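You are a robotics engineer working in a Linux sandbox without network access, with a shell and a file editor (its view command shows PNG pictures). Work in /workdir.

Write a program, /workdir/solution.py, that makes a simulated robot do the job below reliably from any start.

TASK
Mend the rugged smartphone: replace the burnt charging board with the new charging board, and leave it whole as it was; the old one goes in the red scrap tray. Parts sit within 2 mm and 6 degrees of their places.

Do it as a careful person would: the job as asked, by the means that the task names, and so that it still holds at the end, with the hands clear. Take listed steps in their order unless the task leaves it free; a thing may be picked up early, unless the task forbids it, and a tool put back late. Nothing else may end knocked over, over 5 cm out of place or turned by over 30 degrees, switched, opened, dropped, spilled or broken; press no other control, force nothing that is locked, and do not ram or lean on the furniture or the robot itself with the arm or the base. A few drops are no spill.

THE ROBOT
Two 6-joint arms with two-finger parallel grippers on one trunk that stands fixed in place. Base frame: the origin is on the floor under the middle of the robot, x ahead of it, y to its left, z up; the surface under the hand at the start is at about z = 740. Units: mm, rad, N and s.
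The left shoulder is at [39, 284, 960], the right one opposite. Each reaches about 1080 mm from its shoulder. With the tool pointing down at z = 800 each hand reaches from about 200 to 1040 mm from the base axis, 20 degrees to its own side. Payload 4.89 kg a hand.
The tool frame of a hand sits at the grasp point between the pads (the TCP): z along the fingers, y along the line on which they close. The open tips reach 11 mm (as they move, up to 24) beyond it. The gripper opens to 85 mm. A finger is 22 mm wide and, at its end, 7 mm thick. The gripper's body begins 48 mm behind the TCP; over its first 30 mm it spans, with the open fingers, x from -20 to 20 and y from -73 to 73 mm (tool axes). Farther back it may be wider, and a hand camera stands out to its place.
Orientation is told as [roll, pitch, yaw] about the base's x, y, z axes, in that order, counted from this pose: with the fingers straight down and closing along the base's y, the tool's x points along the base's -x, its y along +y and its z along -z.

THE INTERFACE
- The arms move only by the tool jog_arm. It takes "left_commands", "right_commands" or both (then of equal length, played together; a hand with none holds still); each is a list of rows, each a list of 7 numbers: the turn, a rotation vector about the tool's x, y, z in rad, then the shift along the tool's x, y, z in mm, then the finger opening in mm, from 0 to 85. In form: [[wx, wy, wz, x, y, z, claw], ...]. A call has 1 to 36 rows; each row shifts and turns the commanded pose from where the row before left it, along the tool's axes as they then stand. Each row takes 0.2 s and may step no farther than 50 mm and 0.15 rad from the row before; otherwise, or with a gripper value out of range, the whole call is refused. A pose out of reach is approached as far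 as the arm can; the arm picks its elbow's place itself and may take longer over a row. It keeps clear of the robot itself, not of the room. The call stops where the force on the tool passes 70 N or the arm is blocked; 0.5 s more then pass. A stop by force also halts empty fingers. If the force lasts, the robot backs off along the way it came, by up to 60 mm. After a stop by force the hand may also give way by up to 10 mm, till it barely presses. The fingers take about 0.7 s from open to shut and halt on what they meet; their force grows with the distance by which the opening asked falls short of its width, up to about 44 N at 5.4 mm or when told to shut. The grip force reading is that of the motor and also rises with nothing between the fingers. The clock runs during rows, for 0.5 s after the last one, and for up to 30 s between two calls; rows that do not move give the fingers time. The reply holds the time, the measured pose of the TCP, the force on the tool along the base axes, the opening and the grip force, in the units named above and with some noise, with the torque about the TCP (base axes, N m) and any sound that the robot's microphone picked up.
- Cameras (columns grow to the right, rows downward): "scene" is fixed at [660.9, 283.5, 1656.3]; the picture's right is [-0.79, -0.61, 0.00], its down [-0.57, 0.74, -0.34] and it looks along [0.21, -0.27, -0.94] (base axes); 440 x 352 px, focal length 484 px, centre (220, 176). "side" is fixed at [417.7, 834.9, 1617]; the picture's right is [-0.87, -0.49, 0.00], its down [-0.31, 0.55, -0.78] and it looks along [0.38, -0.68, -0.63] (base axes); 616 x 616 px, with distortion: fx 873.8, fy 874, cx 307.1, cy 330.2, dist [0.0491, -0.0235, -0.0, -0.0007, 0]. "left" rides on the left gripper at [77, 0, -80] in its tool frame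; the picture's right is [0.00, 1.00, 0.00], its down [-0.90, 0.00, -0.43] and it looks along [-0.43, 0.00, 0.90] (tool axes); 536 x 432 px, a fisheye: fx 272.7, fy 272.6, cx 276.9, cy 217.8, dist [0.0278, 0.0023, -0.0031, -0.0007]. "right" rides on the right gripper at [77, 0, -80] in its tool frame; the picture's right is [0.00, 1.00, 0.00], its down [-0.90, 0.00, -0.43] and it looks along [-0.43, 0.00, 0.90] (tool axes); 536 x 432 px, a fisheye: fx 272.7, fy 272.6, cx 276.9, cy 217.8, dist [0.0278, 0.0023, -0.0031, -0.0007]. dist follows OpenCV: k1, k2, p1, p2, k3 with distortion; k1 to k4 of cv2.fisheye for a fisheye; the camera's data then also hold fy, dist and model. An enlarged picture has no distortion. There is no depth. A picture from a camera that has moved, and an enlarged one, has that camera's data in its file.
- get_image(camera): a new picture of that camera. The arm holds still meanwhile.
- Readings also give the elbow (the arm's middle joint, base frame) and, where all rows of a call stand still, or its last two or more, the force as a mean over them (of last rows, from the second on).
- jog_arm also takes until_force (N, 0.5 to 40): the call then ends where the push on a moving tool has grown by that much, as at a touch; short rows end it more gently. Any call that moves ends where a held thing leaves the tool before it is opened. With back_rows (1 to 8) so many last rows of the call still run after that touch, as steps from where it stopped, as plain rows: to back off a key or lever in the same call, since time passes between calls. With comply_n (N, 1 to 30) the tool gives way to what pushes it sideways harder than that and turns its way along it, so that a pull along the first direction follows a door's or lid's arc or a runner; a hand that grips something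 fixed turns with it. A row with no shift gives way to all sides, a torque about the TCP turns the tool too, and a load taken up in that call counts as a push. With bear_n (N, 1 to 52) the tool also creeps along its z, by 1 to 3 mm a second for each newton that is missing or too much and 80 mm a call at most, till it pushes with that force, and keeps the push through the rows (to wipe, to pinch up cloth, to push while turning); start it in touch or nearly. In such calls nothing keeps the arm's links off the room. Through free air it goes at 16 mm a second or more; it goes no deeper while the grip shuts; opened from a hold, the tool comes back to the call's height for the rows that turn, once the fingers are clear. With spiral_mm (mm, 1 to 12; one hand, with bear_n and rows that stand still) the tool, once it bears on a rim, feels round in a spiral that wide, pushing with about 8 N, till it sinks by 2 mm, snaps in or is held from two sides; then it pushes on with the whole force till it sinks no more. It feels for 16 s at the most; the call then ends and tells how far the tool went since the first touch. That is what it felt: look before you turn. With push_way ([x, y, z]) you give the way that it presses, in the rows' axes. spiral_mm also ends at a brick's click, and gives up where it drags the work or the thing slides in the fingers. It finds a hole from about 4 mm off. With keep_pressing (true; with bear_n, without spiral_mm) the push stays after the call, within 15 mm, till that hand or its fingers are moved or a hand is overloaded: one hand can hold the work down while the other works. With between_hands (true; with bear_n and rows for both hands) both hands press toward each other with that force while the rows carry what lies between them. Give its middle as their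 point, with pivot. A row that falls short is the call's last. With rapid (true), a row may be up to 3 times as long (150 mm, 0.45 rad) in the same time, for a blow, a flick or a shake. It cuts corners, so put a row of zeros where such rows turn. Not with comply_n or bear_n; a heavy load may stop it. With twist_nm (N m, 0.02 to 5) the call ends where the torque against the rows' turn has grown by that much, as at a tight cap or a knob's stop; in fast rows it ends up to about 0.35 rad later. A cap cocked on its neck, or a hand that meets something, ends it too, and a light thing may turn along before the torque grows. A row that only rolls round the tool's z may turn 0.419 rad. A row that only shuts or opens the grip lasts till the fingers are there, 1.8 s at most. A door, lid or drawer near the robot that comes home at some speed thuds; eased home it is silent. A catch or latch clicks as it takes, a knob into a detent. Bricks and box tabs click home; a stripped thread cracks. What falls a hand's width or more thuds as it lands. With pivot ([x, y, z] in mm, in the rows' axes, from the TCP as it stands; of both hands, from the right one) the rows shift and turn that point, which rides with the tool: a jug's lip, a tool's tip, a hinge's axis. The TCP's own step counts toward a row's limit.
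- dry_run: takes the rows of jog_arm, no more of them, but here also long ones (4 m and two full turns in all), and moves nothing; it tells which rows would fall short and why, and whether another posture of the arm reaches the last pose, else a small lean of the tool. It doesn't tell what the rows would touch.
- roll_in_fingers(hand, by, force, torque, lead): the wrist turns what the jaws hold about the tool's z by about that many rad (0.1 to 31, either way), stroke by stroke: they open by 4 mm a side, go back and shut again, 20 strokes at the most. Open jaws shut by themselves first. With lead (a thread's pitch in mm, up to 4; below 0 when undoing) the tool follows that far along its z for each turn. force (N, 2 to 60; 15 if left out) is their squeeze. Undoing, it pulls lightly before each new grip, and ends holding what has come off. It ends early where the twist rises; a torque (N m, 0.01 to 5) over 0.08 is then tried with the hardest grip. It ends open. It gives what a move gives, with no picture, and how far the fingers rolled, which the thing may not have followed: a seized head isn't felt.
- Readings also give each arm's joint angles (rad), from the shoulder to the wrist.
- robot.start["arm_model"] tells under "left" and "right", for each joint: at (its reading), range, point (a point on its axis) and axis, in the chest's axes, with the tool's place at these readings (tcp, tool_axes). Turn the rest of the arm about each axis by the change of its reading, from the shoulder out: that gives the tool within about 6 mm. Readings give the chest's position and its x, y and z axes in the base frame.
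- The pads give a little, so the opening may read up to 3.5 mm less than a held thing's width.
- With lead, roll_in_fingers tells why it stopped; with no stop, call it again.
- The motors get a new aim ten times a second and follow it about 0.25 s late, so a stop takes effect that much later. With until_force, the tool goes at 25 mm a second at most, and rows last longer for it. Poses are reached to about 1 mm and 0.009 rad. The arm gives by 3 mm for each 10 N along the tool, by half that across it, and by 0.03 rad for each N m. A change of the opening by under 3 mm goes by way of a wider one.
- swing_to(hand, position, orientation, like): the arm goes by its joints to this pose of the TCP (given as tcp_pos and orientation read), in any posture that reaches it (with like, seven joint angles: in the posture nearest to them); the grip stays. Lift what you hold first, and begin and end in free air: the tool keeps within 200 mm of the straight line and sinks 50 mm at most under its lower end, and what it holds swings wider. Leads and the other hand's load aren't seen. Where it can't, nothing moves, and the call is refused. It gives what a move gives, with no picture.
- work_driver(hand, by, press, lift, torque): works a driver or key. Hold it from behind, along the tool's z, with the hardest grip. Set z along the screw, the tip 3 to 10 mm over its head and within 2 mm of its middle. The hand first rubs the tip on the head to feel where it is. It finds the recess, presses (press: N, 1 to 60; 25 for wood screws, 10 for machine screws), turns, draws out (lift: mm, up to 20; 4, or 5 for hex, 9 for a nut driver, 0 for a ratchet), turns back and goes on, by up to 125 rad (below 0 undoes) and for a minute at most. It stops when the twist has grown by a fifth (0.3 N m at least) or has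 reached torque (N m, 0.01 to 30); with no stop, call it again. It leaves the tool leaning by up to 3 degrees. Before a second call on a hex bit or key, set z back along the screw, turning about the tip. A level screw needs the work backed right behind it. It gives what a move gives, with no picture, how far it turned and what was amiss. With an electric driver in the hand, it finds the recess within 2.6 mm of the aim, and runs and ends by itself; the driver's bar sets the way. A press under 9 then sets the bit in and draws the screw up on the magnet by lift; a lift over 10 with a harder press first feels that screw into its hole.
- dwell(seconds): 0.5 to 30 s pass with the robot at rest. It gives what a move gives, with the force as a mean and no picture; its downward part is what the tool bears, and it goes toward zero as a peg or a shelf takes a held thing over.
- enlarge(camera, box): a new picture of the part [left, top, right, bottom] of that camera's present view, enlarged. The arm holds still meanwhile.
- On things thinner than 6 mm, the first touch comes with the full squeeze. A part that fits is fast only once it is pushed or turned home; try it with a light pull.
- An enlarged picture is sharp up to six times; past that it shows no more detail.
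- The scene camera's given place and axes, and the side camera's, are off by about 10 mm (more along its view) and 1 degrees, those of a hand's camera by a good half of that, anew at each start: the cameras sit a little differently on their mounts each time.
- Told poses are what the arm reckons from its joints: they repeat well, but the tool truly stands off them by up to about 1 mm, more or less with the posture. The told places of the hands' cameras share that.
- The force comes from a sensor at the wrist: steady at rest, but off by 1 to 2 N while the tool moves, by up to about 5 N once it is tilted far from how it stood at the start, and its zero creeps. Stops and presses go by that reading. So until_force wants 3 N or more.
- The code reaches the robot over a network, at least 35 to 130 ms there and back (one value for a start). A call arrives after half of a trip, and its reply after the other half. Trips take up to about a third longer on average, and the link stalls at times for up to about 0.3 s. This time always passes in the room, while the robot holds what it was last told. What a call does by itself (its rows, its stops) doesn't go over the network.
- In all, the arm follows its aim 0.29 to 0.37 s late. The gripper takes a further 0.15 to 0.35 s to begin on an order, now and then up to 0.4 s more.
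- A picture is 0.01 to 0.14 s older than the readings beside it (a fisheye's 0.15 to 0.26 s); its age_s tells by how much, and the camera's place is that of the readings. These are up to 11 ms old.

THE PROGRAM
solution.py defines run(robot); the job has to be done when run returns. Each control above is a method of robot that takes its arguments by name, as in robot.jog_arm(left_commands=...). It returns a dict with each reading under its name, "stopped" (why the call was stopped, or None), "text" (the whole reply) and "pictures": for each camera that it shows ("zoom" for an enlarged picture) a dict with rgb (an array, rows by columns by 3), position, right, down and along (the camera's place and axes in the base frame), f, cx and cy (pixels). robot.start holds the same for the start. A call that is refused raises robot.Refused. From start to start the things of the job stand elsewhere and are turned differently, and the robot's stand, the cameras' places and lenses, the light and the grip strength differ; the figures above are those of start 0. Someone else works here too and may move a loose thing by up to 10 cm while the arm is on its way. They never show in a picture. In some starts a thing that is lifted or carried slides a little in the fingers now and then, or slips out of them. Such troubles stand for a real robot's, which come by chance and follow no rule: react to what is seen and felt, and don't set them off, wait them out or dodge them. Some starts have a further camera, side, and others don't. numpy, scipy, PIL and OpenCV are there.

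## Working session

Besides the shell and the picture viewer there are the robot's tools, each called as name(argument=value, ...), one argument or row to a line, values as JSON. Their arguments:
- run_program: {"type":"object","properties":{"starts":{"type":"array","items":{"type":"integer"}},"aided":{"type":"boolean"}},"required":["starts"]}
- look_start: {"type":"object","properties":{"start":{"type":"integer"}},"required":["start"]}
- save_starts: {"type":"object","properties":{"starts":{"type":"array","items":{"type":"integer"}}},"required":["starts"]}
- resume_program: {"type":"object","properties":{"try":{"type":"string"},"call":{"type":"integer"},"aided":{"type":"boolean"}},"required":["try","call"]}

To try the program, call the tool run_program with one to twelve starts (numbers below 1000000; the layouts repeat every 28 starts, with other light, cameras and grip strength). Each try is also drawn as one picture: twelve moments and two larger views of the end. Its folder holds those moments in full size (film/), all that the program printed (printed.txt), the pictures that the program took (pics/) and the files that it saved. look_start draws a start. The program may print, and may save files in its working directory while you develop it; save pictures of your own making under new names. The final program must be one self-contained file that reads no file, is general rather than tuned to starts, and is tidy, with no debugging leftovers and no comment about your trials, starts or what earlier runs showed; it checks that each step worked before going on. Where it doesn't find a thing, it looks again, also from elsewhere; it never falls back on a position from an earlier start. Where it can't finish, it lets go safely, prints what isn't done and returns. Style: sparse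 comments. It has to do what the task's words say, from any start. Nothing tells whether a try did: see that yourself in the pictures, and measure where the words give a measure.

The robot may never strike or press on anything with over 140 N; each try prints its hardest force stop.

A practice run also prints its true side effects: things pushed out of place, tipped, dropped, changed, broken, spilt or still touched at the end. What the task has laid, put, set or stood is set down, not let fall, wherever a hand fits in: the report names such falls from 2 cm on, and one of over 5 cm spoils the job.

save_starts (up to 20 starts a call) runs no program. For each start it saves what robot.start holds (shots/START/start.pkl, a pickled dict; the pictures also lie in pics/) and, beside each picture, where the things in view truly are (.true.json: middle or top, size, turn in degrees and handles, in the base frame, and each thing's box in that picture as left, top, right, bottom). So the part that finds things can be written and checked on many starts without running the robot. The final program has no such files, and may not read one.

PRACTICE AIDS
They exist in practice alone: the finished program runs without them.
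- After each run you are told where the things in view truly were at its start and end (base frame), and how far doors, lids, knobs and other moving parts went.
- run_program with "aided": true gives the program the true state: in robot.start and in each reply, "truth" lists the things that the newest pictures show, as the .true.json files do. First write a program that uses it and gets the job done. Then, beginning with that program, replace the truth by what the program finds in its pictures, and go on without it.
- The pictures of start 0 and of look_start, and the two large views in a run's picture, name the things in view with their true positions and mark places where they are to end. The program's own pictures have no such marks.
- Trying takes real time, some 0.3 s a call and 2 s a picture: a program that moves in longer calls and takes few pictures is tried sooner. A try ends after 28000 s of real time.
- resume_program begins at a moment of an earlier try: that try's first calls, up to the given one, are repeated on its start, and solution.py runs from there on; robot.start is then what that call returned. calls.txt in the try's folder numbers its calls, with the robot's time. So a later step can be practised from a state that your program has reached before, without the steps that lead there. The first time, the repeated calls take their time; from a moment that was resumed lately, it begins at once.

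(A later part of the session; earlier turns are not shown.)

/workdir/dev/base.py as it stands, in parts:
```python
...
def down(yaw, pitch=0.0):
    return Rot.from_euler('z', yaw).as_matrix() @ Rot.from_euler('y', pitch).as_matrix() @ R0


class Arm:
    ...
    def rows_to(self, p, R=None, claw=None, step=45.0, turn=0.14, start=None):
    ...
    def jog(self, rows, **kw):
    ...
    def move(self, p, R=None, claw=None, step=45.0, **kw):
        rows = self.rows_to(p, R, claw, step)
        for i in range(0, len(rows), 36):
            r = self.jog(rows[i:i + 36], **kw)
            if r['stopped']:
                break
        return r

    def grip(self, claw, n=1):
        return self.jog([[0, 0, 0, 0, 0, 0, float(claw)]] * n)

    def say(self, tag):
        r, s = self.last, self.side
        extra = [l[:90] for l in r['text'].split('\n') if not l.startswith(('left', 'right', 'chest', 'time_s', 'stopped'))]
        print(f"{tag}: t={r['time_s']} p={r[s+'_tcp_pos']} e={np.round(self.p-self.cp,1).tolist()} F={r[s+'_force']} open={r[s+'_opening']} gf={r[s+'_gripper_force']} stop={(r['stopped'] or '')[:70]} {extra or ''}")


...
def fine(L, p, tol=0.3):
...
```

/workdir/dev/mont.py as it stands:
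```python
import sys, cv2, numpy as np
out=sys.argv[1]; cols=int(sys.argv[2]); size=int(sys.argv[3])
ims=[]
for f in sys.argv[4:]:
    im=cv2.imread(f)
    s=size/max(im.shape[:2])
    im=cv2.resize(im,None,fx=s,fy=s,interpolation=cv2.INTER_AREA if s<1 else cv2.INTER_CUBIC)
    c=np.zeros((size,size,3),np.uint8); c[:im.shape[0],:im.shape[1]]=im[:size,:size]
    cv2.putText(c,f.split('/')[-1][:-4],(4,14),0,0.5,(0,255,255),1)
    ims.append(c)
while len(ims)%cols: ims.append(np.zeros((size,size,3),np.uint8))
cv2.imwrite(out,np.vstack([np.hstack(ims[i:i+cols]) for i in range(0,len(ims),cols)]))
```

resume_program(
  try="runs/010_start18",
  call=132,
  aided=true,
)

```text
start 18: the program ran to its end; ended at 328 s after 154 calls; force stops 0; side effects: none; picture: runs/012_start18/film.png
truly, at the start (base frame, mm): charging board middle [604.0, -9.0, 753.0], turned -74.0 degrees; back cover middle [737.0, 100.0, 774.0], turned -90.0 degrees; rugged phone frame middle [737.0, 100.0, 763.0], turned -90.0 degrees; camera module middle [778.0, 112.0, 768.0], turned -90.0 degrees; corner guard middle [797.0, 123.0, 774.0], turned -90.0 degrees; corner guard middle [797.0, 77.0, 774.0], turned -90.0 degrees; corner guard middle [677.0, 123.0, 774.0], turned -90.0 degrees; corner guard middle [677.0, 77.0, 774.0], turned -90.0 degrees; red scrap tray top [862.0, -70.0, 744.0], turned -90.0 degrees; cover rest middle [697.0, 345.0, 745.0], turned -90.0 degrees; spares rest middle [604.0, -9.0, 745.0], turned -74.0 degrees; pin block middle [772.0, -90.0, 745.0], turned -90.0 degrees; yellow lead middle [631.0, -467.0, 742.0]; scrap tray middle [862.0, -70.0, 752.0], turned -90.0 degrees
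truly, at the end (base frame, mm): phone battery middle [732.0, 100.0, 761.0], turned -90.0 degrees; charging board middle [689.0, 100.0, 762.0], turned -90.0 degrees; back cover middle [738.0, 100.0, 774.0], turned -90.0 degrees; rugged phone frame middle [737.0, 100.0, 763.0], turned -90.0 degrees; main board middle [776.0, 100.0, 761.0], turned -90.0 degrees; camera module middle [779.0, 112.0, 768.0], turned -90.0 degrees; loudspeaker middle [684.0, 100.0, 766.0], turned -90.0 degrees; link cable middle [730.0, 95.0, 767.0], turned -90.0 degrees; corner guard middle [772.0, -70.0, 751.0], turned -90.0 degrees; corner guard middle [677.0, 123.0, 774.0], turned -90.0 degrees; corner guard middle [772.0, -149.0, 751.0], turned -90.0 degrees; corner guard middle [772.0, -110.0, 751.0], turned -90.0 degrees; burnt charging board middle [849.0, -69.0, 746.0], turned -90.0 degrees; red scrap tray top [862.0, -70.0, 744.0], turned -90.0 degrees; spares rest middle [604.0, -9.0, 745.0], turned -74.0 degrees; cover rest middle [697.0, 345.0, 745.0], turned -90.0 degrees
 by as much ['heard: snap']
 s9: t=260.0 p=[730.2, 94.7, 789.2] e=[1.4, 0.1, 14.9] F=[-3.6, 2.0, 27.8] open=9.9 gf=37.8 stop= 
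 relax: t=260.9 p=[730.4, 94.7, 789.3] e=[0.2, 0.0, 0.1] F=[-2.0, -0.8, -1.0] open=9.9 gf=38.1 stop= 
 tug: t=261.8 p=[730.4, 94.7, 789.3] e=[0.2, 0.0, -1.1] F=[-2.0, -1.0, -3.1] open=9.9 gf=37.9 stop= 
   T {'name': 'link cable', 'centre': [730.0, 95.0, 767.0], 'size': [10.0, 74.0, 4.0], 'yaw': -90.0, 'tilt': 0, 'foot_top_z': [765.0, 769.0]}
grip: t=271.6 p=[697.3, 344.8, 778.0] e=[0.0, 0.2, 0.6] F=[0.7, 0.0, 0.3] open=36.0 gf=37.2 stop= 
cover touch: t=281.9 p=[737.1, 99.3, 796.2] e=[1.3, 0.6, 0.0] F=[-0.4, -0.1, 1.2] open=36.0 gf=37.7 stop=stopped in row 7 (left hand): the force on the tool changed by as much 
 s9: t=291.1 p=[737.2, 99.3, 796.1] e=[1.4, 0.6, 14.9] F=[-8.4, 3.2, 30.9] open=36.0 gf=38.1 stop= 
 relax: t=292.0 p=[737.7, 99.6, 795.9] e=[0.5, 0.3, -0.2] F=[-1.2, -1.0, 1.0] open=36.0 gf=37.6 stop= 
 tug: t=293.0 p=[737.7, 100.2, 797.2] e=[0.5, 0.9, -0.1] F=[-0.8, 0.1, -1.1] open=36.0 gf=37.7 stop= 
   T {'name': 'back cover', 'centre': [737.0, 100.0, 774.0], 'size': [62.0, 136.0, 10.0], 'yaw': -90.0, 'tilt': 0, 'foot_top_z': [769.0, 779.0]}
grip: t=304.7 p=[772.8, -30.0, 775.4] e=[1.5, 0.6, 0.3] F=[0.6, -0.5, 0.0] open=14.9 gf=38.1 stop= 
guard touch: t=313.4 p=[677.5, 122.7, 798.1] e=[1.1, -0.1, 0.0] F=[0.4, -0.3, 0.4] open=14.9 gf=37.3 stop=stopped in row 8 (left hand): the force on the tool changed by as much ['heard: snap']
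 s7: t=320.7 p=[677.5, 122.8, 797.7] e=[1.1, -0.0, 11.6] F=[-5.0, 0.4, 25.1] open=14.9 gf=38.3 stop= ['heard: pop']
 s9: t=322.6 p=[677.9, 122.7, 797.7] e=[1.5, -0.1, 14.6] F=[-3.9, 1.6, 29.5] open=14.9 gf=38.2 stop= 
 relax: t=323.5 p=[678.1, 122.9, 798.1] e=[0.2, 0.2, 0.4] F=[-2.7, -1.2, 1.1] open=14.9 gf=37.5 stop= 
 tug: t=324.4 p=[678.1, 123.0, 798.6] e=[0.2, 0.3, -0.3] F=[0.1, -0.6, -1.0] open=14.9 gf=38.0 stop= 
   T {'name': 'corner guard', 'centre': [772.0, -70.0, 751.0], 'size': [15.0, 15.0, 15.0], 'yaw': -90.0, 'tilt': 0, 'foot_top_z': [744.0, 759.0]}
   T {'name': 'corner guard', 'centre': [677.0, 123.0, 774.0], 'size': [15.0, 15.0, 15.0], 'yaw': -90.0, 'tilt': 0, 'foot_top_z': [766.0, 781.0]}
   T {'name': 'corner guard', 'centre': [772.0, -149.0, 751.0], 'size': [15.0, 15.0, 15.0], 'yaw': -90.0, 'tilt': 0, 'foot_top_z': [744.0, 759.0]}
   T {'name': 'corner guard', 'centre': [772.0, -110.0, 751.0], 'size': [15.0, 15.0, 15.0], 'yaw': -90.0, 'tilt': 0, 'foot_top_z': [744.0, 759.0]}
```

```bash
cd /workdir; D=$(ls -d runs/* | tail -1); cut -c1-260 $D/printed.txt | sed 's/stop=stopped in row.*as muc/STOP/' | head -24;  python3 dev/mont.py pics/m1.png 4 400 $(ls $D/pics/*.png | grep -v 000_ | tail -7); tail -1 $D/calls.txt
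```

```text
tray: t=164.7 p=[850.9, -69.1, 769.8] e=[0.9, 0.9, 0.0] F=[0.1, 0.3, 0.7] open=26.0 gf=37.8 STOPh 
over: t=172.8 p=[603.9, -9.2, 782.6] e=[0.9, 0.6, 0.3] F=[0.4, -0.3, 0.0] open=35.6 gf=0.0 stop= 
touch: t=176.0 p=[605.6, -9.6, 773.7] e=[1.5, -0.5, 0.1] F=[0.3, -0.2, 1.1] open=35.6 gf=0.1 STOP 
[ 1.17149987 -0.72287043 -3.68326436]
up: t=176.9 p=[605.6, -9.4, 774.8] e=[1.5, -0.3, 0.4] F=[0.1, -0.5, 0.0] open=35.6 gf=0.1 stop= 
grip: t=178.2 p=[605.6, -9.4, 774.9] e=[1.5, -0.3, 0.5] F=[0.2, -0.7, 0.4] open=26.0 gf=37.7 stop= 
   T {'name': 'charging board', 'centre': [605.0, -9.0, 794.0], 'size': [26.0, 22.0, 5.0], 'yaw': -74.0, 'tilt': 0, 'foot_top_z': [791.0, 796.0]}
over: t=184.4 p=[688.3, 100.2, 791.6] e=[0.9, 0.3, -0.4] F=[0.4, 0.6, 0.2] open=26.0 gf=37.7 stop= 
   T {'name': 'charging board', 'centre': [687.0, 100.0, 770.0], 'size': [26.0, 22.0, 5.0], 'yaw': -90.0, 'tilt': 0, 'foot_top_z': [768.0, 772.0]}
touch: t=186.4 p=[689.1, 100.6, 785.9] e=[1.7, 0.7, 0.0] F=[0.6, -0.2, 1.2] open=26.0 gf=38.1 STOPh 
spiral: t=193.7 p=[688.4, 98.3, 785.9] e=[0.0, 0.0, 0.0] F=[0.8, 1.2, 0.0] open=26.0 gf=37.4 stop=stopped in row 2 (left hand): it sank and bears again, or is held from ['the left tool went since the first touch: [-0.6, -2.0, -0.1]', 'heard: pop']
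time_s: 193.7
left_tcp_pos: [688.4, 98.3, 785.9]
left_orientation: [0.01, -0.302, 0.0]
left_force: [0.8, 1.2, 0.0]
left_mean force: [-0.18, 0.98, 7.76]
left_moment: [0.01, 0.02, -0.06]
left_opening: 26.0
left_gripper_force: 37.4
left_joint angles: [0.318, 0.705, 0.0, 1.716, 2.705, 1.674, 0.305]
left_elbow: [319.8, 327.0, 1284.0]
right_tcp_pos: [536.5, -161.5, 1031.3]
right_orientation: [0.0, 0.0, 
board touch: t=194.9 p=[688.4, 98.4, 785.8] e=[0.0, 0.1, 0.0] F=[0.2, 0.4, 0.9] open=26.0 gf=38.0 STOPh 
286 327.8 s enlarge
```

View /workdir/pics/m1.png

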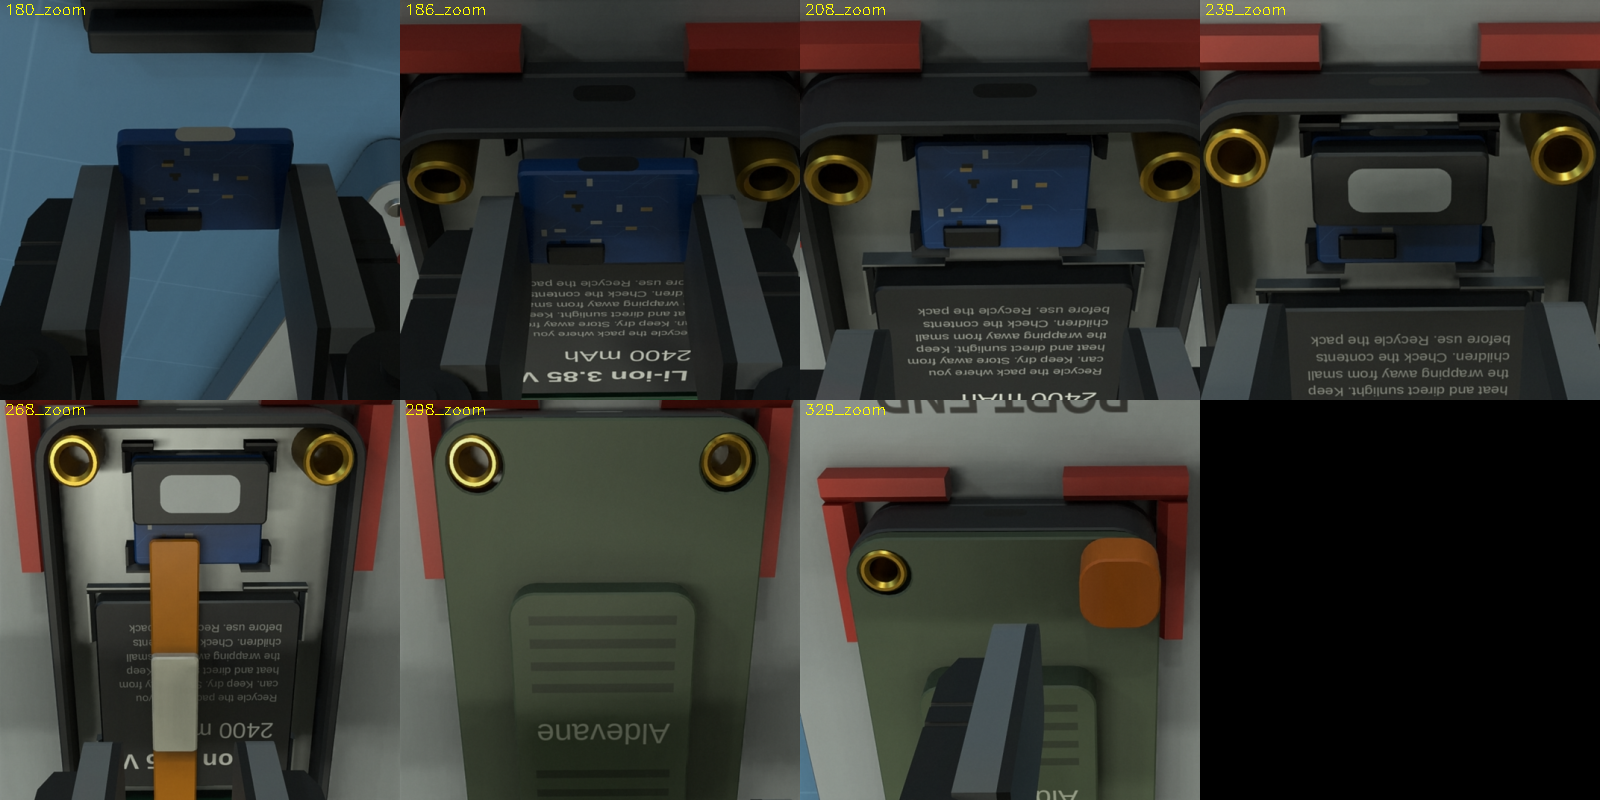

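```bash
cd /workdir; D=$(ls -d runs/* | tail -1); cut -c1-260 $D/printed.txt | sed 's/stop=stopped in row.*as much/STOP/' | sed -n '11p;24,38p'
```

```text
spiral: t=193.7 p=[688.4, 98.3, 785.9] e=[0.0, 0.0, 0.0] F=[0.8, 1.2, 0.0] open=26.0 gf=37.4 stop=stopped in row 2 (left hand): it sank and bears again, or is held from ['the left tool went since the first touch: [-0.6, -2.0, -0.1]', 'heard: pop']
board touch: t=194.9 p=[688.4, 98.4, 785.8] e=[0.0, 0.1, 0.0] F=[0.2, 0.4, 0.9] open=26.0 gf=38.0 STOP 
 s3: t=198.6 p=[688.6, 99.0, 785.7] e=[0.2, 0.7, 5.9] F=[-2.3, 3.8, 13.2] open=26.0 gf=37.8 stop= ['heard: snap']
 s9: t=204.1 p=[688.7, 98.9, 784.9] e=[0.3, 0.6, 14.1] F=[-6.3, 3.7, 28.7] open=26.0 gf=38.1 stop= 
 relax: t=205.0 p=[689.0, 99.1, 785.4] e=[0.3, 0.2, 0.5] F=[-1.3, -0.7, 1.4] open=26.0 gf=38.4 stop= 
 tug: t=205.9 p=[689.7, 99.0, 786.4] e=[1.0, 0.1, 0.3] F=[0.0, -1.5, -0.5] open=26.0 gf=37.6 stop= 
   T {'name': 'charging board', 'centre': [688.0, 100.0, 762.0], 'size': [26.0, 22.0, 5.0], 'yaw': -90.0, 'tilt': 0, 'foot_top_z': [760.0, 765.0]}
grip: t=215.9 p=[693.7, 246.2, 765.0] e=[0.1, 0.6, 0.2] F=[-0.3, 0.0, 0.2] open=26.0 gf=37.8 stop= 
speaker touch: t=224.1 p=[694.7, 99.7, 788.6] e=[1.2, 0.6, 0.0] F=[1.0, 0.6, 0.0] open=26.0 gf=37.3 STOP ['heard: snap']
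 s9: t=233.2 p=[694.8, 99.6, 788.5] e=[1.3, 0.5, 14.9] F=[-7.3, 3.7, 30.8] open=26.0 gf=37.9 stop= 
 relax: t=234.1 p=[694.8, 99.7, 788.6] e=[0.0, 0.1, 0.1] F=[-2.1, -0.2, 1.4] open=26.0 gf=37.8 stop= 
 tug: t=235.0 p=[694.8, 99.7, 788.6] e=[0.0, 0.1, -1.1] F=[-1.7, -0.9, -1.3] open=26.0 gf=38.2 stop= 
   T {'name': 'loudspeaker', 'centre': [684.0, 100.0, 766.0], 'size': [26.0, 12.0, 5.0], 'yaw': -90.0, 'tilt': 0, 'foot_top_z': [764.0, 769.0]}
grip: t=244.9 p=[730.9, 201.2, 764.6] e=[0.7, 0.5, 0.3] F=[0.4, 0.6, 0.4] open=9.9 gf=37.6 stop= 
cable touch: t=250.9 p=[730.4, 94.7, 789.3] e=[1.6, 0.1, 0.0] F=[1.5, -0.9, -0.1] open=9.9 gf=37.7 STOP ['heard: snap']
 s9: t=260.0 p=[730.2, 94.7, 789.2] e=[1.4, 0.1, 14.9] F=[-3.6, 2.0, 27.8] open=9.9 gf=37.8 stop= 
```

```bash
cd /workdir; awk '$2>183 && $2<187' runs/012_start18/calls.txt; sed -i "s/stop={(r\['stopped'\] or '')\[:70\]}/{(r['stopped'] or '').split(': ')[-1][:25]}/" dev/base.py; cat > dev/e1.py <<'E'

def run(robot):
    L = Arm(robot, 'left')
    X, Y = 737, 100
    P = L.p.copy()
    for force in (3, 8, 15):
        fine(L, P + [0.7, 0, 0]); L.say('over')
        L.move(L.cp - [0, 0, 16], step=1.5, until_force=force); L.say(f'touch {force}')
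        for i in range(4):
            L.move(L.cp + [0, 0, 0.8]); L.say(' up')
    fine(L, P + [0.7, 0, 0]); L.say('over')
    L.move(L.cp - [0, 0, 16], step=1.5, until_force=5); L.say('touch')
    L.grip(31); L.say('open')
    L.move(L.cp + [0, 0, 30])
    L.move([X, Y, 810], down(0), claw=75)
    L.move([X, Y, 780]); L.say('frame')
    L.grip(0); L.say('grip')
    for i in range(8):
        L.move(L.cp + [0, 0, 1]); L.say(' up')
    L.move(L.cp - [0, 0, 16], step=1.5, until_force=5); L.say('touch')
E
cat dev/base.py dev/e1.py > solution.py
```

```text
152 183.5 s jog_arm
153 184.4 s jog_arm
154 184.4 s enlarge
155 186.4 s jog_arm
```

resume_program(
  try="runs/012_start18",
  call=154,
)

```text
start 18: the program ran to its end; ended at 235 s after 45 calls; force stops 0; side effects: mend frame is still touched; picture: runs/013_start18/film.png
truly, at the start (base frame, mm): charging board middle [604.0, -9.0, 753.0], turned -74.0 degrees; back cover middle [737.0, 100.0, 774.0], turned -90.0 degrees; rugged phone frame middle [737.0, 100.0, 763.0], turned -90.0 degrees; camera module middle [778.0, 112.0, 768.0], turned -90.0 degrees; corner guard middle [797.0, 123.0, 774.0], turned -90.0 degrees; corner guard middle [797.0, 77.0, 774.0], turned -90.0 degrees; corner guard middle [677.0, 123.0, 774.0], turned -90.0 degrees; corner guard middle [677.0, 77.0, 774.0], turned -90.0 degrees; red scrap tray top [862.0, -70.0, 744.0], turned -90.0 degrees; cover rest middle [697.0, 345.0, 745.0], turned -90.0 degrees; spares rest middle [604.0, -9.0, 745.0], turned -74.0 degrees; pin block middle [772.0, -90.0, 745.0], turned -90.0 degrees; yellow lead middle [631.0, -467.0, 742.0]; scrap tray middle [862.0, -70.0, 752.0], turned -90.0 degrees
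truly, at the end (base frame, mm): phone battery middle [732.0, 100.0, 763.0], turned -90.0 degrees; charging board middle [688.0, 100.0, 763.0], turned -90.0 degrees; back cover middle [697.0, 345.0, 756.0], turned -90.0 degrees; rugged phone frame middle [737.0, 100.0, 764.0], turned -90.0 degrees; main board middle [776.0, 100.0, 763.0], turned -90.0 degrees; camera module middle [778.0, 112.0, 769.0], turned -90.0 degrees; loudspeaker middle [683.0, 246.0, 743.0], turned -90.0 degrees; link cable middle [730.0, 201.0, 742.0], turned -90.0 degrees; corner guard middle [772.0, -70.0, 751.0], turned -90.0 degrees; corner guard middle [772.0, -30.0, 751.0], turned -90.0 degrees; corner guard middle [772.0, -150.0, 751.0], turned -90.0 degrees; corner guard middle [772.0, -110.0, 751.0], turned -90.0 degrees; burnt charging board middle [849.0, -69.0, 746.0], turned -90.0 degrees; red scrap tray top [862.0, -70.0, 744.0], turned -90.0 degrees; spares rest middle [604.0, -9.0, 745.0], turned -74.0 degrees; pin block middle [772.0, -90.0, 745.0], turned -90.0 degrees
ouch 8: t=199.7 p=[689.6, 99.9, 785.9] e=[0.6, 0.4, 0.0] F=[0.1, 0.0, 1.2] open=26.0 gf=37.4 the force on the tool cha 
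 up: t=200.6 p=[689.6, 99.9, 786.0] e=[0.6, 0.4, -0.7] F=[-0.1, -0.2, 0.8] open=26.0 gf=37.7  
 up: t=201.5 p=[689.4, 100.0, 787.0] e=[0.4, 0.5, -0.5] F=[-0.1, -0.3, 0.1] open=26.0 gf=37.6  
 up: t=202.4 p=[689.4, 99.7, 788.3] e=[0.4, 0.2, 0.0] F=[-0.2, 0.1, 0.2] open=26.0 gf=38.2  
 up: t=203.3 p=[689.5, 100.1, 789.1] e=[0.5, 0.6, 0.0] F=[0.3, -0.1, -0.1] open=26.0 gf=37.8  
over: t=207.0 p=[688.7, 99.6, 791.3] e=[0.3, -0.1, -0.2] F=[0.4, 0.3, 0.1] open=26.0 gf=37.8  
touch 15: t=209.7 p=[688.9, 99.8, 786.0] e=[0.5, 0.1, 0.0] F=[0.3, -0.3, 0.7] open=26.0 gf=38.0 the force on the tool cha 
 up: t=210.6 p=[688.8, 99.9, 786.0] e=[0.4, 0.2, -0.8] F=[-0.4, -0.4, 0.1] open=26.0 gf=37.9  
 up: t=211.5 p=[688.8, 100.0, 786.9] e=[0.4, 0.3, -0.7] F=[-0.2, 0.0, 0.4] open=26.0 gf=37.8  
 up: t=212.4 p=[688.8, 100.1, 788.1] e=[0.4, 0.4, -0.3] F=[-0.2, 0.0, 0.1] open=26.0 gf=37.8  
 up: t=213.3 p=[688.8, 100.1, 788.9] e=[0.4, 0.4, -0.3] F=[0.2, 0.3, -0.5] open=26.0 gf=37.9  
over: t=216.1 p=[688.9, 100.1, 791.5] e=[0.6, 0.9, -0.9] F=[0.2, -0.4, -0.4] open=26.0 gf=37.7  
touch: t=218.1 p=[688.7, 99.5, 786.0] e=[0.4, 0.3, 0.0] F=[-0.8, 0.4, 1.3] open=26.0 gf=37.7 the force on the tool cha 
open: t=219.4 p=[688.7, 99.5, 786.0] e=[0.4, 0.3, 0.0] F=[-0.3, 0.4, 0.1] open=30.7 gf=0.0  
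frame: t=223.2 p=[737.1, 100.0, 780.2] e=[0.1, 0.0, 0.2] F=[0.3, 0.7, 0.2] open=75.3 gf=0.1  
grip: t=225.4 p=[737.2, 99.8, 780.0] e=[0.2, -0.2, 0.0] F=[-3.8, -2.4, 0.3] open=62.0 gf=38.1  
 up: t=226.3 p=[737.2, 99.8, 779.9] e=[0.2, -0.2, -1.1] F=[-3.1, -5.6, -0.5] open=62.0 gf=37.2  
 up: t=227.2 p=[737.2, 99.8, 780.0] e=[0.2, -0.2, -2.0] F=[-0.5, -7.8, -1.9] open=62.0 gf=37.4  
 up: t=228.2 p=[737.3, 99.8, 780.1] e=[0.3, -0.2, -2.9] F=[-2.2, -7.3, -3.5] open=62.0 gf=37.3  
 up: t=229.1 p=[737.3, 99.8, 780.2] e=[0.3, -0.2, -3.8] F=[-3.3, 1.9, -3.7] open=62.0 gf=37.9  
 up: t=230.0 p=[737.3, 99.8, 780.3] e=[0.3, -0.2, -4.7] F=[-4.2, -2.7, -6.0] open=62.0 gf=37.5  
 up: t=230.9 p=[737.7, 100.1, 785.4] e=[0.7, 0.1, -0.6] F=[0.5, 0.3, -1.5] open=62.0 gf=36.5  ['heard: pop']
 up: t=231.8 p=[737.5, 99.9, 786.1] e=[0.5, -0.1, -0.9] F=[0.3, 0.3, -1.2] open=62.0 gf=37.6  
 up: t=232.7 p=[737.6, 100.2, 787.6] e=[0.6, 0.2, -0.4] F=[0.1, 0.4, -1.3] open=62.0 gf=37.3  
touch: t=234.9 p=[737.6, 99.9, 781.3] e=[0.6, -0.1, 0.0] F=[0.8, 0.0, 1.2] open=62.0 gf=37.5 the force on the tool cha
```

```bash
cd /workdir
cat > dev/e1.py <<'E'

def run(robot):
    import json
    L = Arm(robot, 'left')
    L.move([760, 60, 860], down(0))
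    log = []
    rng = np.random.default_rng(0)
    def rec(tag):
        log.append(dict(tag=tag, cp=L.cp.tolist(), p=L.p.tolist(), o=L.last['left_orientation'], q=L.last['left_joint angles']))
    for d in (0.4, 1, 2, 4, 10):
        for k in range(14):
            v = rng.normal(size=3); v *= d / np.linalg.norm(v)
            L.move(L.cp + v); rec(d)
    for k in range(4):
        L.grip(85, 2); rec('still')
    P = L.cp.copy()
    for k in range(10):
        v = rng.normal(size=3); v *= 5 / np.linalg.norm(v)
        L.jog(L.rows_to(P + v) + L.rows_to(P, start=(P + v, L.cR))); rec('back')
    for k in range(10):
        v = rng.normal(size=3); v *= 5 / np.linalg.norm(v)
        L.jog(L.rows_to(P + v) + L.rows_to(P, start=(P + v, L.cR)) + [[0] * 6 + [85]] * 3); rec('back+still')
    for k in range(10):
        L.move(P + [0, 0, 8 + k * 0.1]); L.move(P + [0.1 * k, 0, 0]); rec('z')
    for k in range(10):
        L.move(P + [0.1 * k, 0, 8]); L.move(P + [0.1 * k, 0, 0], step=1.5, until_force=4); rec('zslow')
    json.dump(log, open('pos.json', 'w'))
E
cat dev/base.py dev/e1.py > solution.py
```

```text
(no output)
```

run_program(
  starts=[1],
)

```text
start 1: the program ran to its end; ended at 144 s after 135 calls; force stops 0; side effects: none; picture: runs/014_start1/film.png
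truly, at the start (base frame, mm): charging board middle [706.0, 1.0, 753.0], turned -82.0 degrees; back cover middle [837.0, 100.0, 774.0], turned -90.0 degrees; rugged phone frame middle [837.0, 100.0, 763.0], turned -90.0 degrees; camera module middle [878.0, 112.0, 768.0], turned -90.0 degrees; corner guard middle [897.0, 123.0, 774.0], turned -90.0 degrees; corner guard middle [897.0, 77.0, 774.0], turned -90.0 degrees; corner guard middle [777.0, 123.0, 774.0], turned -90.0 degrees; corner guard middle [777.0, 77.0, 774.0], turned -90.0 degrees; red scrap tray top [962.0, -70.0, 744.0], turned -90.0 degrees; yellow lead middle [731.0, -467.0, 742.0]; cover rest middle [797.0, 345.0, 745.0], turned -90.0 degrees; spares rest middle [706.0, 1.0, 745.0], turned -82.0 degrees; pin block middle [872.0, -90.0, 745.0], turned -90.0 degrees; yellow small plug middle [849.0, -444.0, 744.0], turned -90.0 degrees; yellow wide plug middle [849.0, -492.0, 744.0], turned -90.0 degrees
truly, at the end (base frame, mm): charging board middle [706.0, 1.0, 753.0], turned -82.0 degrees; back cover middle [837.0, 100.0, 774.0], turned -90.0 degrees; rugged phone frame middle [837.0, 100.0, 763.0], turned -90.0 degrees; camera module middle [878.0, 112.0, 768.0], turned -90.0 degrees; corner guard middle [897.0, 123.0, 774.0], turned -90.0 degrees; corner guard middle [897.0, 77.0, 774.0], turned -90.0 degrees; corner guard middle [777.0, 123.0, 774.0], turned -90.0 degrees; corner guard middle [777.0, 77.0, 774.0], turned -90.0 degrees; red scrap tray top [962.0, -70.0, 744.0], turned -90.0 degrees; spares rest middle [706.0, 1.0, 745.0], turned -82.0 degrees; pin block middle [872.0, -90.0, 745.0], turned -90.0 degrees; scrap tray middle [962.0, -70.0, 752.0], turned -90.0 degrees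; cover rest middle [797.0, 345.0, 745.0], turned -90.0 degrees; leaflet middle [1121.0, 49.0, 873.0], turned -89.0 degrees; yellow lead middle [731.0, -467.0, 742.0]; yellow small plug middle [849.0, -444.0, 744.0], turned -90.0 degrees
```

```bash
cd /workdir; D=$(ls -d runs/* | tail -1); python3 - <<E
import json,numpy as np,glob
log=json.load(open(glob.glob('$D/**/pos.json',recursive=True)[0]))
from itertools import groupby
for t,g in groupby(log,lambda l:l['tag']):
    g=list(g)
    e=np.array([np.array(l['p'])-l['cp'] for l in g])
    print(t,'mean',e.mean(0).round(2),'sd',e.std(0).round(2), 'osd',np.std([l['o'] for l in g],0).round(4))
    if t in(0.4,'back','z','zslow'):
        for l,x in zip(g,e): print('   ',np.round(l['cp'],2),l['p'],x.round(1),l['o'],l['q'])
E
```

```text
0.4 mean [-0.12 -0.05 -0.28] sd [0.37 0.35 0.22] osd [0. 0. 0.]
    [760.08  59.92 860.38] [759.2, 60.3, 860.0] [-0.9  0.4 -0.4] [0.0, 0.0, -0.002] [0.304, 0.822, 0.0, 1.133, 1.955, 1.571, 0.302]
    [760.14  59.59 860.61] [759.6, 59.4, 860.1] [-0.5 -0.2 -0.5] [0.0, 0.0, -0.002] [0.305, 0.826, 0.0, 1.127, 1.953, 1.571, 0.304]
    [760.44  59.81 860.45] [760.5, 59.8, 860.2] [ 0.1 -0.  -0.2] [0.0, 0.0, -0.002] [0.304, 0.826, 0.0, 1.126, 1.951, 1.571, 0.302]
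    [760.08  59.63 860.46] [759.7, 59.4, 860.1] [-0.4 -0.2 -0.4] [0.0, 0.0, -0.002] [0.305, 0.826, 0.0, 1.129, 1.953, 1.571, 0.304]
    [759.73  59.6  860.27] [759.7, 59.5, 860.1] [-0.  -0.1 -0.2] [0.0, 0.0, -0.002] [0.305, 0.826, 0.0, 1.127, 1.953, 1.571, 0.304]
    [759.42  59.37 860.14] [759.7, 59.5, 860.1] [ 0.3  0.1 -0. ] [0.0, 0.0, -0.002] [0.305, 0.826, 0.0, 1.127, 1.953, 1.571, 0.304]
    [759.57  59.74 860.09] [759.4, 60.4, 860.0] [-0.2  0.7 -0.1] [0.0, 0.0, -0.002] [0.304, 0.822, 0.0, 1.133, 1.955, 1.571, 0.302]
    [759.92  59.57 860.18] [759.4, 60.2, 859.9] [-0.5  0.6 -0.3] [0.0, 0.0, -0.002] [0.304, 0.824, 0.0, 1.131, 1.955, 1.571, 0.302]
    [760.23  59.6  859.93] [759.8, 59.1, 859.9] [-0.4 -0.5 -0. ] [0.0, 0.0, -0.002] [0.305, 0.826, 0.0, 1.127, 1.953, 1.571, 0.304]
    [759.88  59.43 860.01] [759.9, 59.1, 859.9] [ 0.  -0.3 -0.1] [0.0, 0.0, -0.002] [0.305, 0.826, 0.0, 1.127, 1.953, 1.571, 0.304]
    [759.49  59.35 859.95] [759.9, 59.1, 859.9] [ 0.4 -0.3 -0.1] [0.0, 0.0, -0.002] [0.305, 0.826, 0.0, 1.127, 1.953, 1.571, 0.304]
    [759.81  59.48 860.16] [759.9, 59.1, 859.9] [ 0.1 -0.4 -0.3] [0.0, 0.0, -0.002] [0.305, 0.826, 0.0, 1.127, 1.953, 1.571, 0.304]
    [759.55  59.43 860.47] [759.9, 59.1, 859.9] [ 0.3 -0.3 -0.6] [0.0, 0.0, -0.002] [0.305, 0.826, 0.0, 1.127, 1.953, 1.571, 0.304]
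    [759.79  59.22 860.71] [759.9, 59.1, 859.9] [ 0.1 -0.1 -0.8] [0.0, 0.0, -0.002] [0.305, 0.826, 0.0, 1.127, 1.953, 1.571, 0.304]
1 mean [-0.32  0.03 -0.28] sd [0.28 0.42 0.39] osd [0. 0. 0.]
2 mean [-0.53 -0.02 -0.11] sd [0.31 0.28 0.28] osd [0.     0.0005 0.    ]
4 mean [-0.66 -0.01 -0.15] sd [0.21 0.24 0.29] osd [0.     0.0007 0.    ]
10 mean [-0.53  0.09 -0.47] sd [0.22 0.26 0.28] osd [0.    0.001 0.   ]
still mean [-0.57  0.36 -0.66] sd [0. 0. 0.] osd [0. 0. 0.]
back mean [-0.37  0.13 -0.21] sd [0.21 0.18 0.14] osd [0. 0. 0.]
    [760.37  41.44 871.76] [759.7, 41.5, 871.4] [-0.7  0.1 -0.4] [0.0, 0.0, -0.002] [0.326, 0.834, 0.0, 1.079, 1.913, 1.571, 0.325]
    [760.37  41.44 871.76] [759.8, 41.6, 871.5] [-0.6  0.2 -0.3] [0.0, 0.0, -0.002] [0.326, 0.834, 0.0, 1.079, 1.913, 1.571, 0.325]
    [760.37  41.44 871.76] [759.7, 41.6, 871.6] [-0.7  0.2 -0.2] [0.0, 0.0, -0.002] [0.326, 0.834, 0.0, 1.079, 1.913, 1.571, 0.325]
    [760.37  41.44 871.76] [760.0, 42.0, 871.6] [-0.4  0.6 -0.2] [0.0, 0.0, -0.002] [0.326, 0.834, 0.0, 1.079, 1.913, 1.571, 0.325]
    [760.37  41.44 871.76] [760.0, 41.6, 871.5] [-0.4  0.2 -0.3] [0.0, 0.0, -0.002] [0.326, 0.836, 0.0, 1.079, 1.913, 1.571, 0.325]
    [760.37  41.44 871.76] [760.2, 41.7, 871.5] [-0.2  0.3 -0.3] [0.0, 0.0, -0.002] [0.326, 0.836, 0.0, 1.077, 1.913, 1.571, 0.325]
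    [760.37  41.44 871.76] [759.9, 41.3, 871.6] [-0.5 -0.1 -0.2] [0.0, 0.0, -0.002] [0.326, 0.836, 0.0, 1.077, 1.913, 1.571, 0.325]
    [760.37  41.44 871.76] [760.3, 41.6, 871.5] [-0.1  0.2 -0.3] [0.0, 0.0, -0.002] [0.326, 0.836, 0.0, 1.077, 1.911, 1.571, 0.325]
    [760.37  41.44 871.76] [760.1, 41.4, 871.9] [-0.3 -0.   0.1] [0.0, 0.0, -0.002] [0.326, 0.836, 0.0, 1.077, 1.911, 1.571, 0.325]
    [760.37  41.44 871.76] [760.3, 41.4, 871.4] [-0.1 -0.  -0.4] [0.0, 0.0, -0.002] [0.326, 0.836, 0.0, 1.077, 1.913, 1.571, 0.325]
back+still mean [-0.61  0.08 -0.26] sd [0.28 0.17 0.21] osd [0. 0. 0.]
z mean [-0.69  0.24 -0.31] sd [0.26 0.18 0.2 ] osd [0.     0.0008 0.    ]
    [760.37  41.44 871.76] [759.4, 41.6, 871.3] [-1.   0.2 -0.5] [0.0, 0.0, -0.002] [0.326, 0.834, 0.0, 1.079, 1.913, 1.571, 0.325]
    [760.47  41.44 871.76] [759.6, 41.4, 871.3] [-0.9 -0.  -0.5] [0.0, 0.002, -0.002] [0.326, 0.834, 0.0, 1.079, 1.913, 1.571, 0.325]
    [760.57  41.44 871.76] [760.2, 41.9, 871.2] [-0.4  0.5 -0.6] [0.0, 0.002, -0.002] [0.326, 0.836, 0.0, 1.077, 1.911, 1.571, 0.325]
    [760.67  41.44 871.76] [760.1, 41.7, 871.3] [-0.6  0.3 -0.5] [0.0, 0.0, -0.002] [0.326, 0.836, 0.0, 1.077, 1.911, 1.571, 0.325]
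    [760.77  41.44 871.76] [760.0, 41.5, 871.3] [-0.8  0.1 -0.5] [0.0, 0.0, -0.002] [0.326, 0.836, 0.0, 1.077, 1.913, 1.571, 0.325]
    [760.87  41.44 871.76] [760.0, 41.5, 871.5] [-0.9  0.1 -0.3] [0.0, 0.0, -0.002] [0.326, 0.836, 0.0, 1.077, 1.911, 1.571, 0.325]
    [760.97  41.44 871.76] [760.0, 41.6, 871.4] [-1.   0.2 -0.4] [0.0, 0.0, -0.002] [0.326, 0.836, 0.0, 1.077, 1.911, 1.571, 0.325]
    [761.07  41.44 871.76] [760.9, 41.8, 871.7] [-0.2  0.4 -0.1] [0.0, 0.0, -0.002] [0.325, 0.838, 0.0, 1.075, 1.911, 1.571, 0.325]
    [761.17  41.44 871.76] [760.7, 41.9, 871.8] [-0.5  0.5  0. ] [0.0, 0.0, -0.002] [0.325, 0.836, 0.0, 1.075, 1.911, 1.571, 0.325]
    [761.27  41.44 871.76] [760.4, 41.9, 871.7] [-0.9  0.5 -0.1] [0.0, 0.0, -0.002] [0.326, 0.836, 0.0, 1.075, 1.911, 1.571, 0.325]
zslow mean [-0.41 -0.22  0.76] sd [0.2  0.17 0.68] osd [0. 0. 0.]
    [760.37  41.44 871.76] [759.9, 41.4, 871.2] [-0.5 -0.  -0.6] [0.0, 0.0, -0.002] [0.326, 0.836, 0.0, 1.077, 1.913, 1.571, 0.325]
    [760.47  41.44 871.76] [760.0, 41.4, 871.9] [-0.5 -0.   0.1] [0.0, 0.0, -0.002] [0.326, 0.836, 0.0, 1.075, 1.911, 1.571, 0.325]
    [760.57  41.44 871.76] [760.1, 41.2, 871.9] [-0.5 -0.2  0.1] [0.0, 0.0, -0.002] [0.326, 0.836, 0.0, 1.075, 1.911, 1.571, 0.325]
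    [760.67  41.44 871.76] [760.4, 41.1, 872.5] [-0.3 -0.3  0.7] [0.0, 0.0, -0.002] [0.326, 0.836, 0.0, 1.073, 1.909, 1.571, 0.325]
    [760.77  41.44 871.76] [760.4, 41.1, 872.2] [-0.4 -0.3  0.4] [0.0, 0.0, -0.002] [0.326, 0.836, 0.0, 1.073, 1.909, 1.571, 0.325]
    [760.87  41.44 871.76] [760.6, 41.3, 872.8] [-0.3 -0.1  1. ] [0.0, 0.0, -0.002] [0.326, 0.836, 0.0, 1.073, 1.908, 1.571, 0.325]
    [760.97  41.44 871.76] [760.9, 41.1, 872.8] [-0.1 -0.3  1. ] [0.0, 0.0, -0.002] [0.326, 0.838, 0.0, 1.072, 1.908, 1.571, 0.325]
    [761.07  41.44 871.76] [760.8, 40.9, 873.5] [-0.3 -0.5  1.7] [0.0, 0.0, -0.002] [0.326, 0.836, 0.0, 1.07, 1.906, 1.571, 0.325]
    [761.17  41.44 871.76] [760.4, 41.5, 873.1] [-0.8  0.1  1.3] [0.0, 0.0, -0.002] [0.326, 0.836, 0.0, 1.073, 1.908, 1.571, 0.325]
    [761.27  41.44 871.76] [760.6, 41.2, 873.3] [-0.7 -0.2  1.5] [0.0, 0.0, -0.002] [0.326, 0.836, 0.0, 1.072, 1.908, 1.571, 0.325]
```

```bash
cd /workdir
python3 - <<'E'
import cv2,numpy as np,pickle
ims=[]
for i in range(28):
    s=pickle.load(open(f'shots/{i}/start.pkl','rb'))
    p=s['pictures']['scene']; im=cv2.resize(p['rgb'][:,:,::-1],(300,240),interpolation=cv2.INTER_AREA).copy()
    cv2.putText(im,str(i),(4,14),0,0.5,(0,255,255),1); ims.append(im)
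    l=s['pictures']['left']
    if i<10: print(i,p['rgb'].shape,p['f'],p['position'],p.get('model'),l['rgb'].shape,l['f'],l['cx'],l['cy'],l.get('model'),l.get('dist'),np.round(np.array(s['left_tcp_pos'])-l['position'],1),l['along'])
ims+=[ims[0]*0]*2
cv2.imwrite('pics/m1.png',np.vstack([np.hstack(ims[i:i+6]) for i in range(0,30,6)]))
E
```

```text
0 (352, 440, 3) 483.6 [ 660.9  283.5 1656.3] None (432, 536, 3) 272.7 276.9 217.8 fisheye [ 0.0278  0.0023 -0.0031 -0.0007] [ 77.    0.  -79.6] [ 0.4301 -0.002  -0.9028]
1 (352, 440, 3) 483.6 [ 451.3  701.9 1148.9] None (432, 536, 3) 272.7 276.9 217.8 fisheye [ 0.0278  0.0023 -0.0031 -0.0007] [ 76.8  -0.1 -79.5] [ 0.4295  0.     -0.9031]
2 (352, 440, 3) 483.6 [ 343.2 -472.4 1143.4] None (432, 536, 3) 272.7 276.9 217.8 fisheye [ 0.0278  0.0023 -0.0031 -0.0007] [ 77.4  -0.2 -79.8] [ 4.307e-01 -1.000e-04 -9.025e-01]
3 (352, 440, 3) 483.6 [ 650.4 -643.6 1297.5] None (432, 536, 3) 272.7 276.9 217.8 fisheye [ 0.0278  0.0023 -0.0031 -0.0007] [ 76.9   0.3 -79.8] [ 4.326e-01 -4.000e-04 -9.016e-01]
4 (352, 440, 3) 483.6 [ 668.2  552.4 1476.3] None (432, 536, 3) 272.7 276.9 217.8 fisheye [ 0.0278  0.0023 -0.0031 -0.0007] [ 76.6   0.  -79.8] [ 0.4299  0.0013 -0.9029]
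5 (352, 440, 3) 483.6 [ 413.   756.8 1132. ] None (432, 536, 3) 272.7 276.9 217.8 fisheye [ 0.0278  0.0023 -0.0031 -0.0007] [ 76.7  -0.1 -79.8] [ 0.431  -0.001  -0.9023]
6 (352, 440, 3) 419.0 [ 607.2   76.1 1703.1] None (432, 536, 3) 272.7 276.9 217.8 fisheye [ 0.0278  0.0023 -0.0031 -0.0007] [ 77.1  -0.1 -79.6] [ 4.290e-01 -8.000e-04 -9.033e-01]
7 (352, 440, 3) 360.3 [ 589.   114.8 1708. ] None (432, 536, 3) 272.7 276.9 217.8 fisheye [ 0.0278  0.0023 -0.0031 -0.0007] [ 76.8   0.3 -79.7] [ 0.4294  0.0018 -0.9031]
8 (352, 440, 3) 474.6 [ 536.9  836.6 1152.4] None (432, 536, 3) 272.7 276.9 217.8 fisheye [ 0.0278  0.0023 -0.0031 -0.0007] [ 76.9  -0.1 -79.6] [ 4.309e-01 -9.000e-04 -9.024e-01]
9 (352, 440, 3) 332.3 [ 693.2   82.9 1727.8] None (432, 536, 3) 272.7 276.9 217.8 fisheye [ 0.0278  0.0023 -0.0031 -0.0007] [ 77.2  -0.1 -79.8] [ 0.4314 -0.0022 -0.9021]
```

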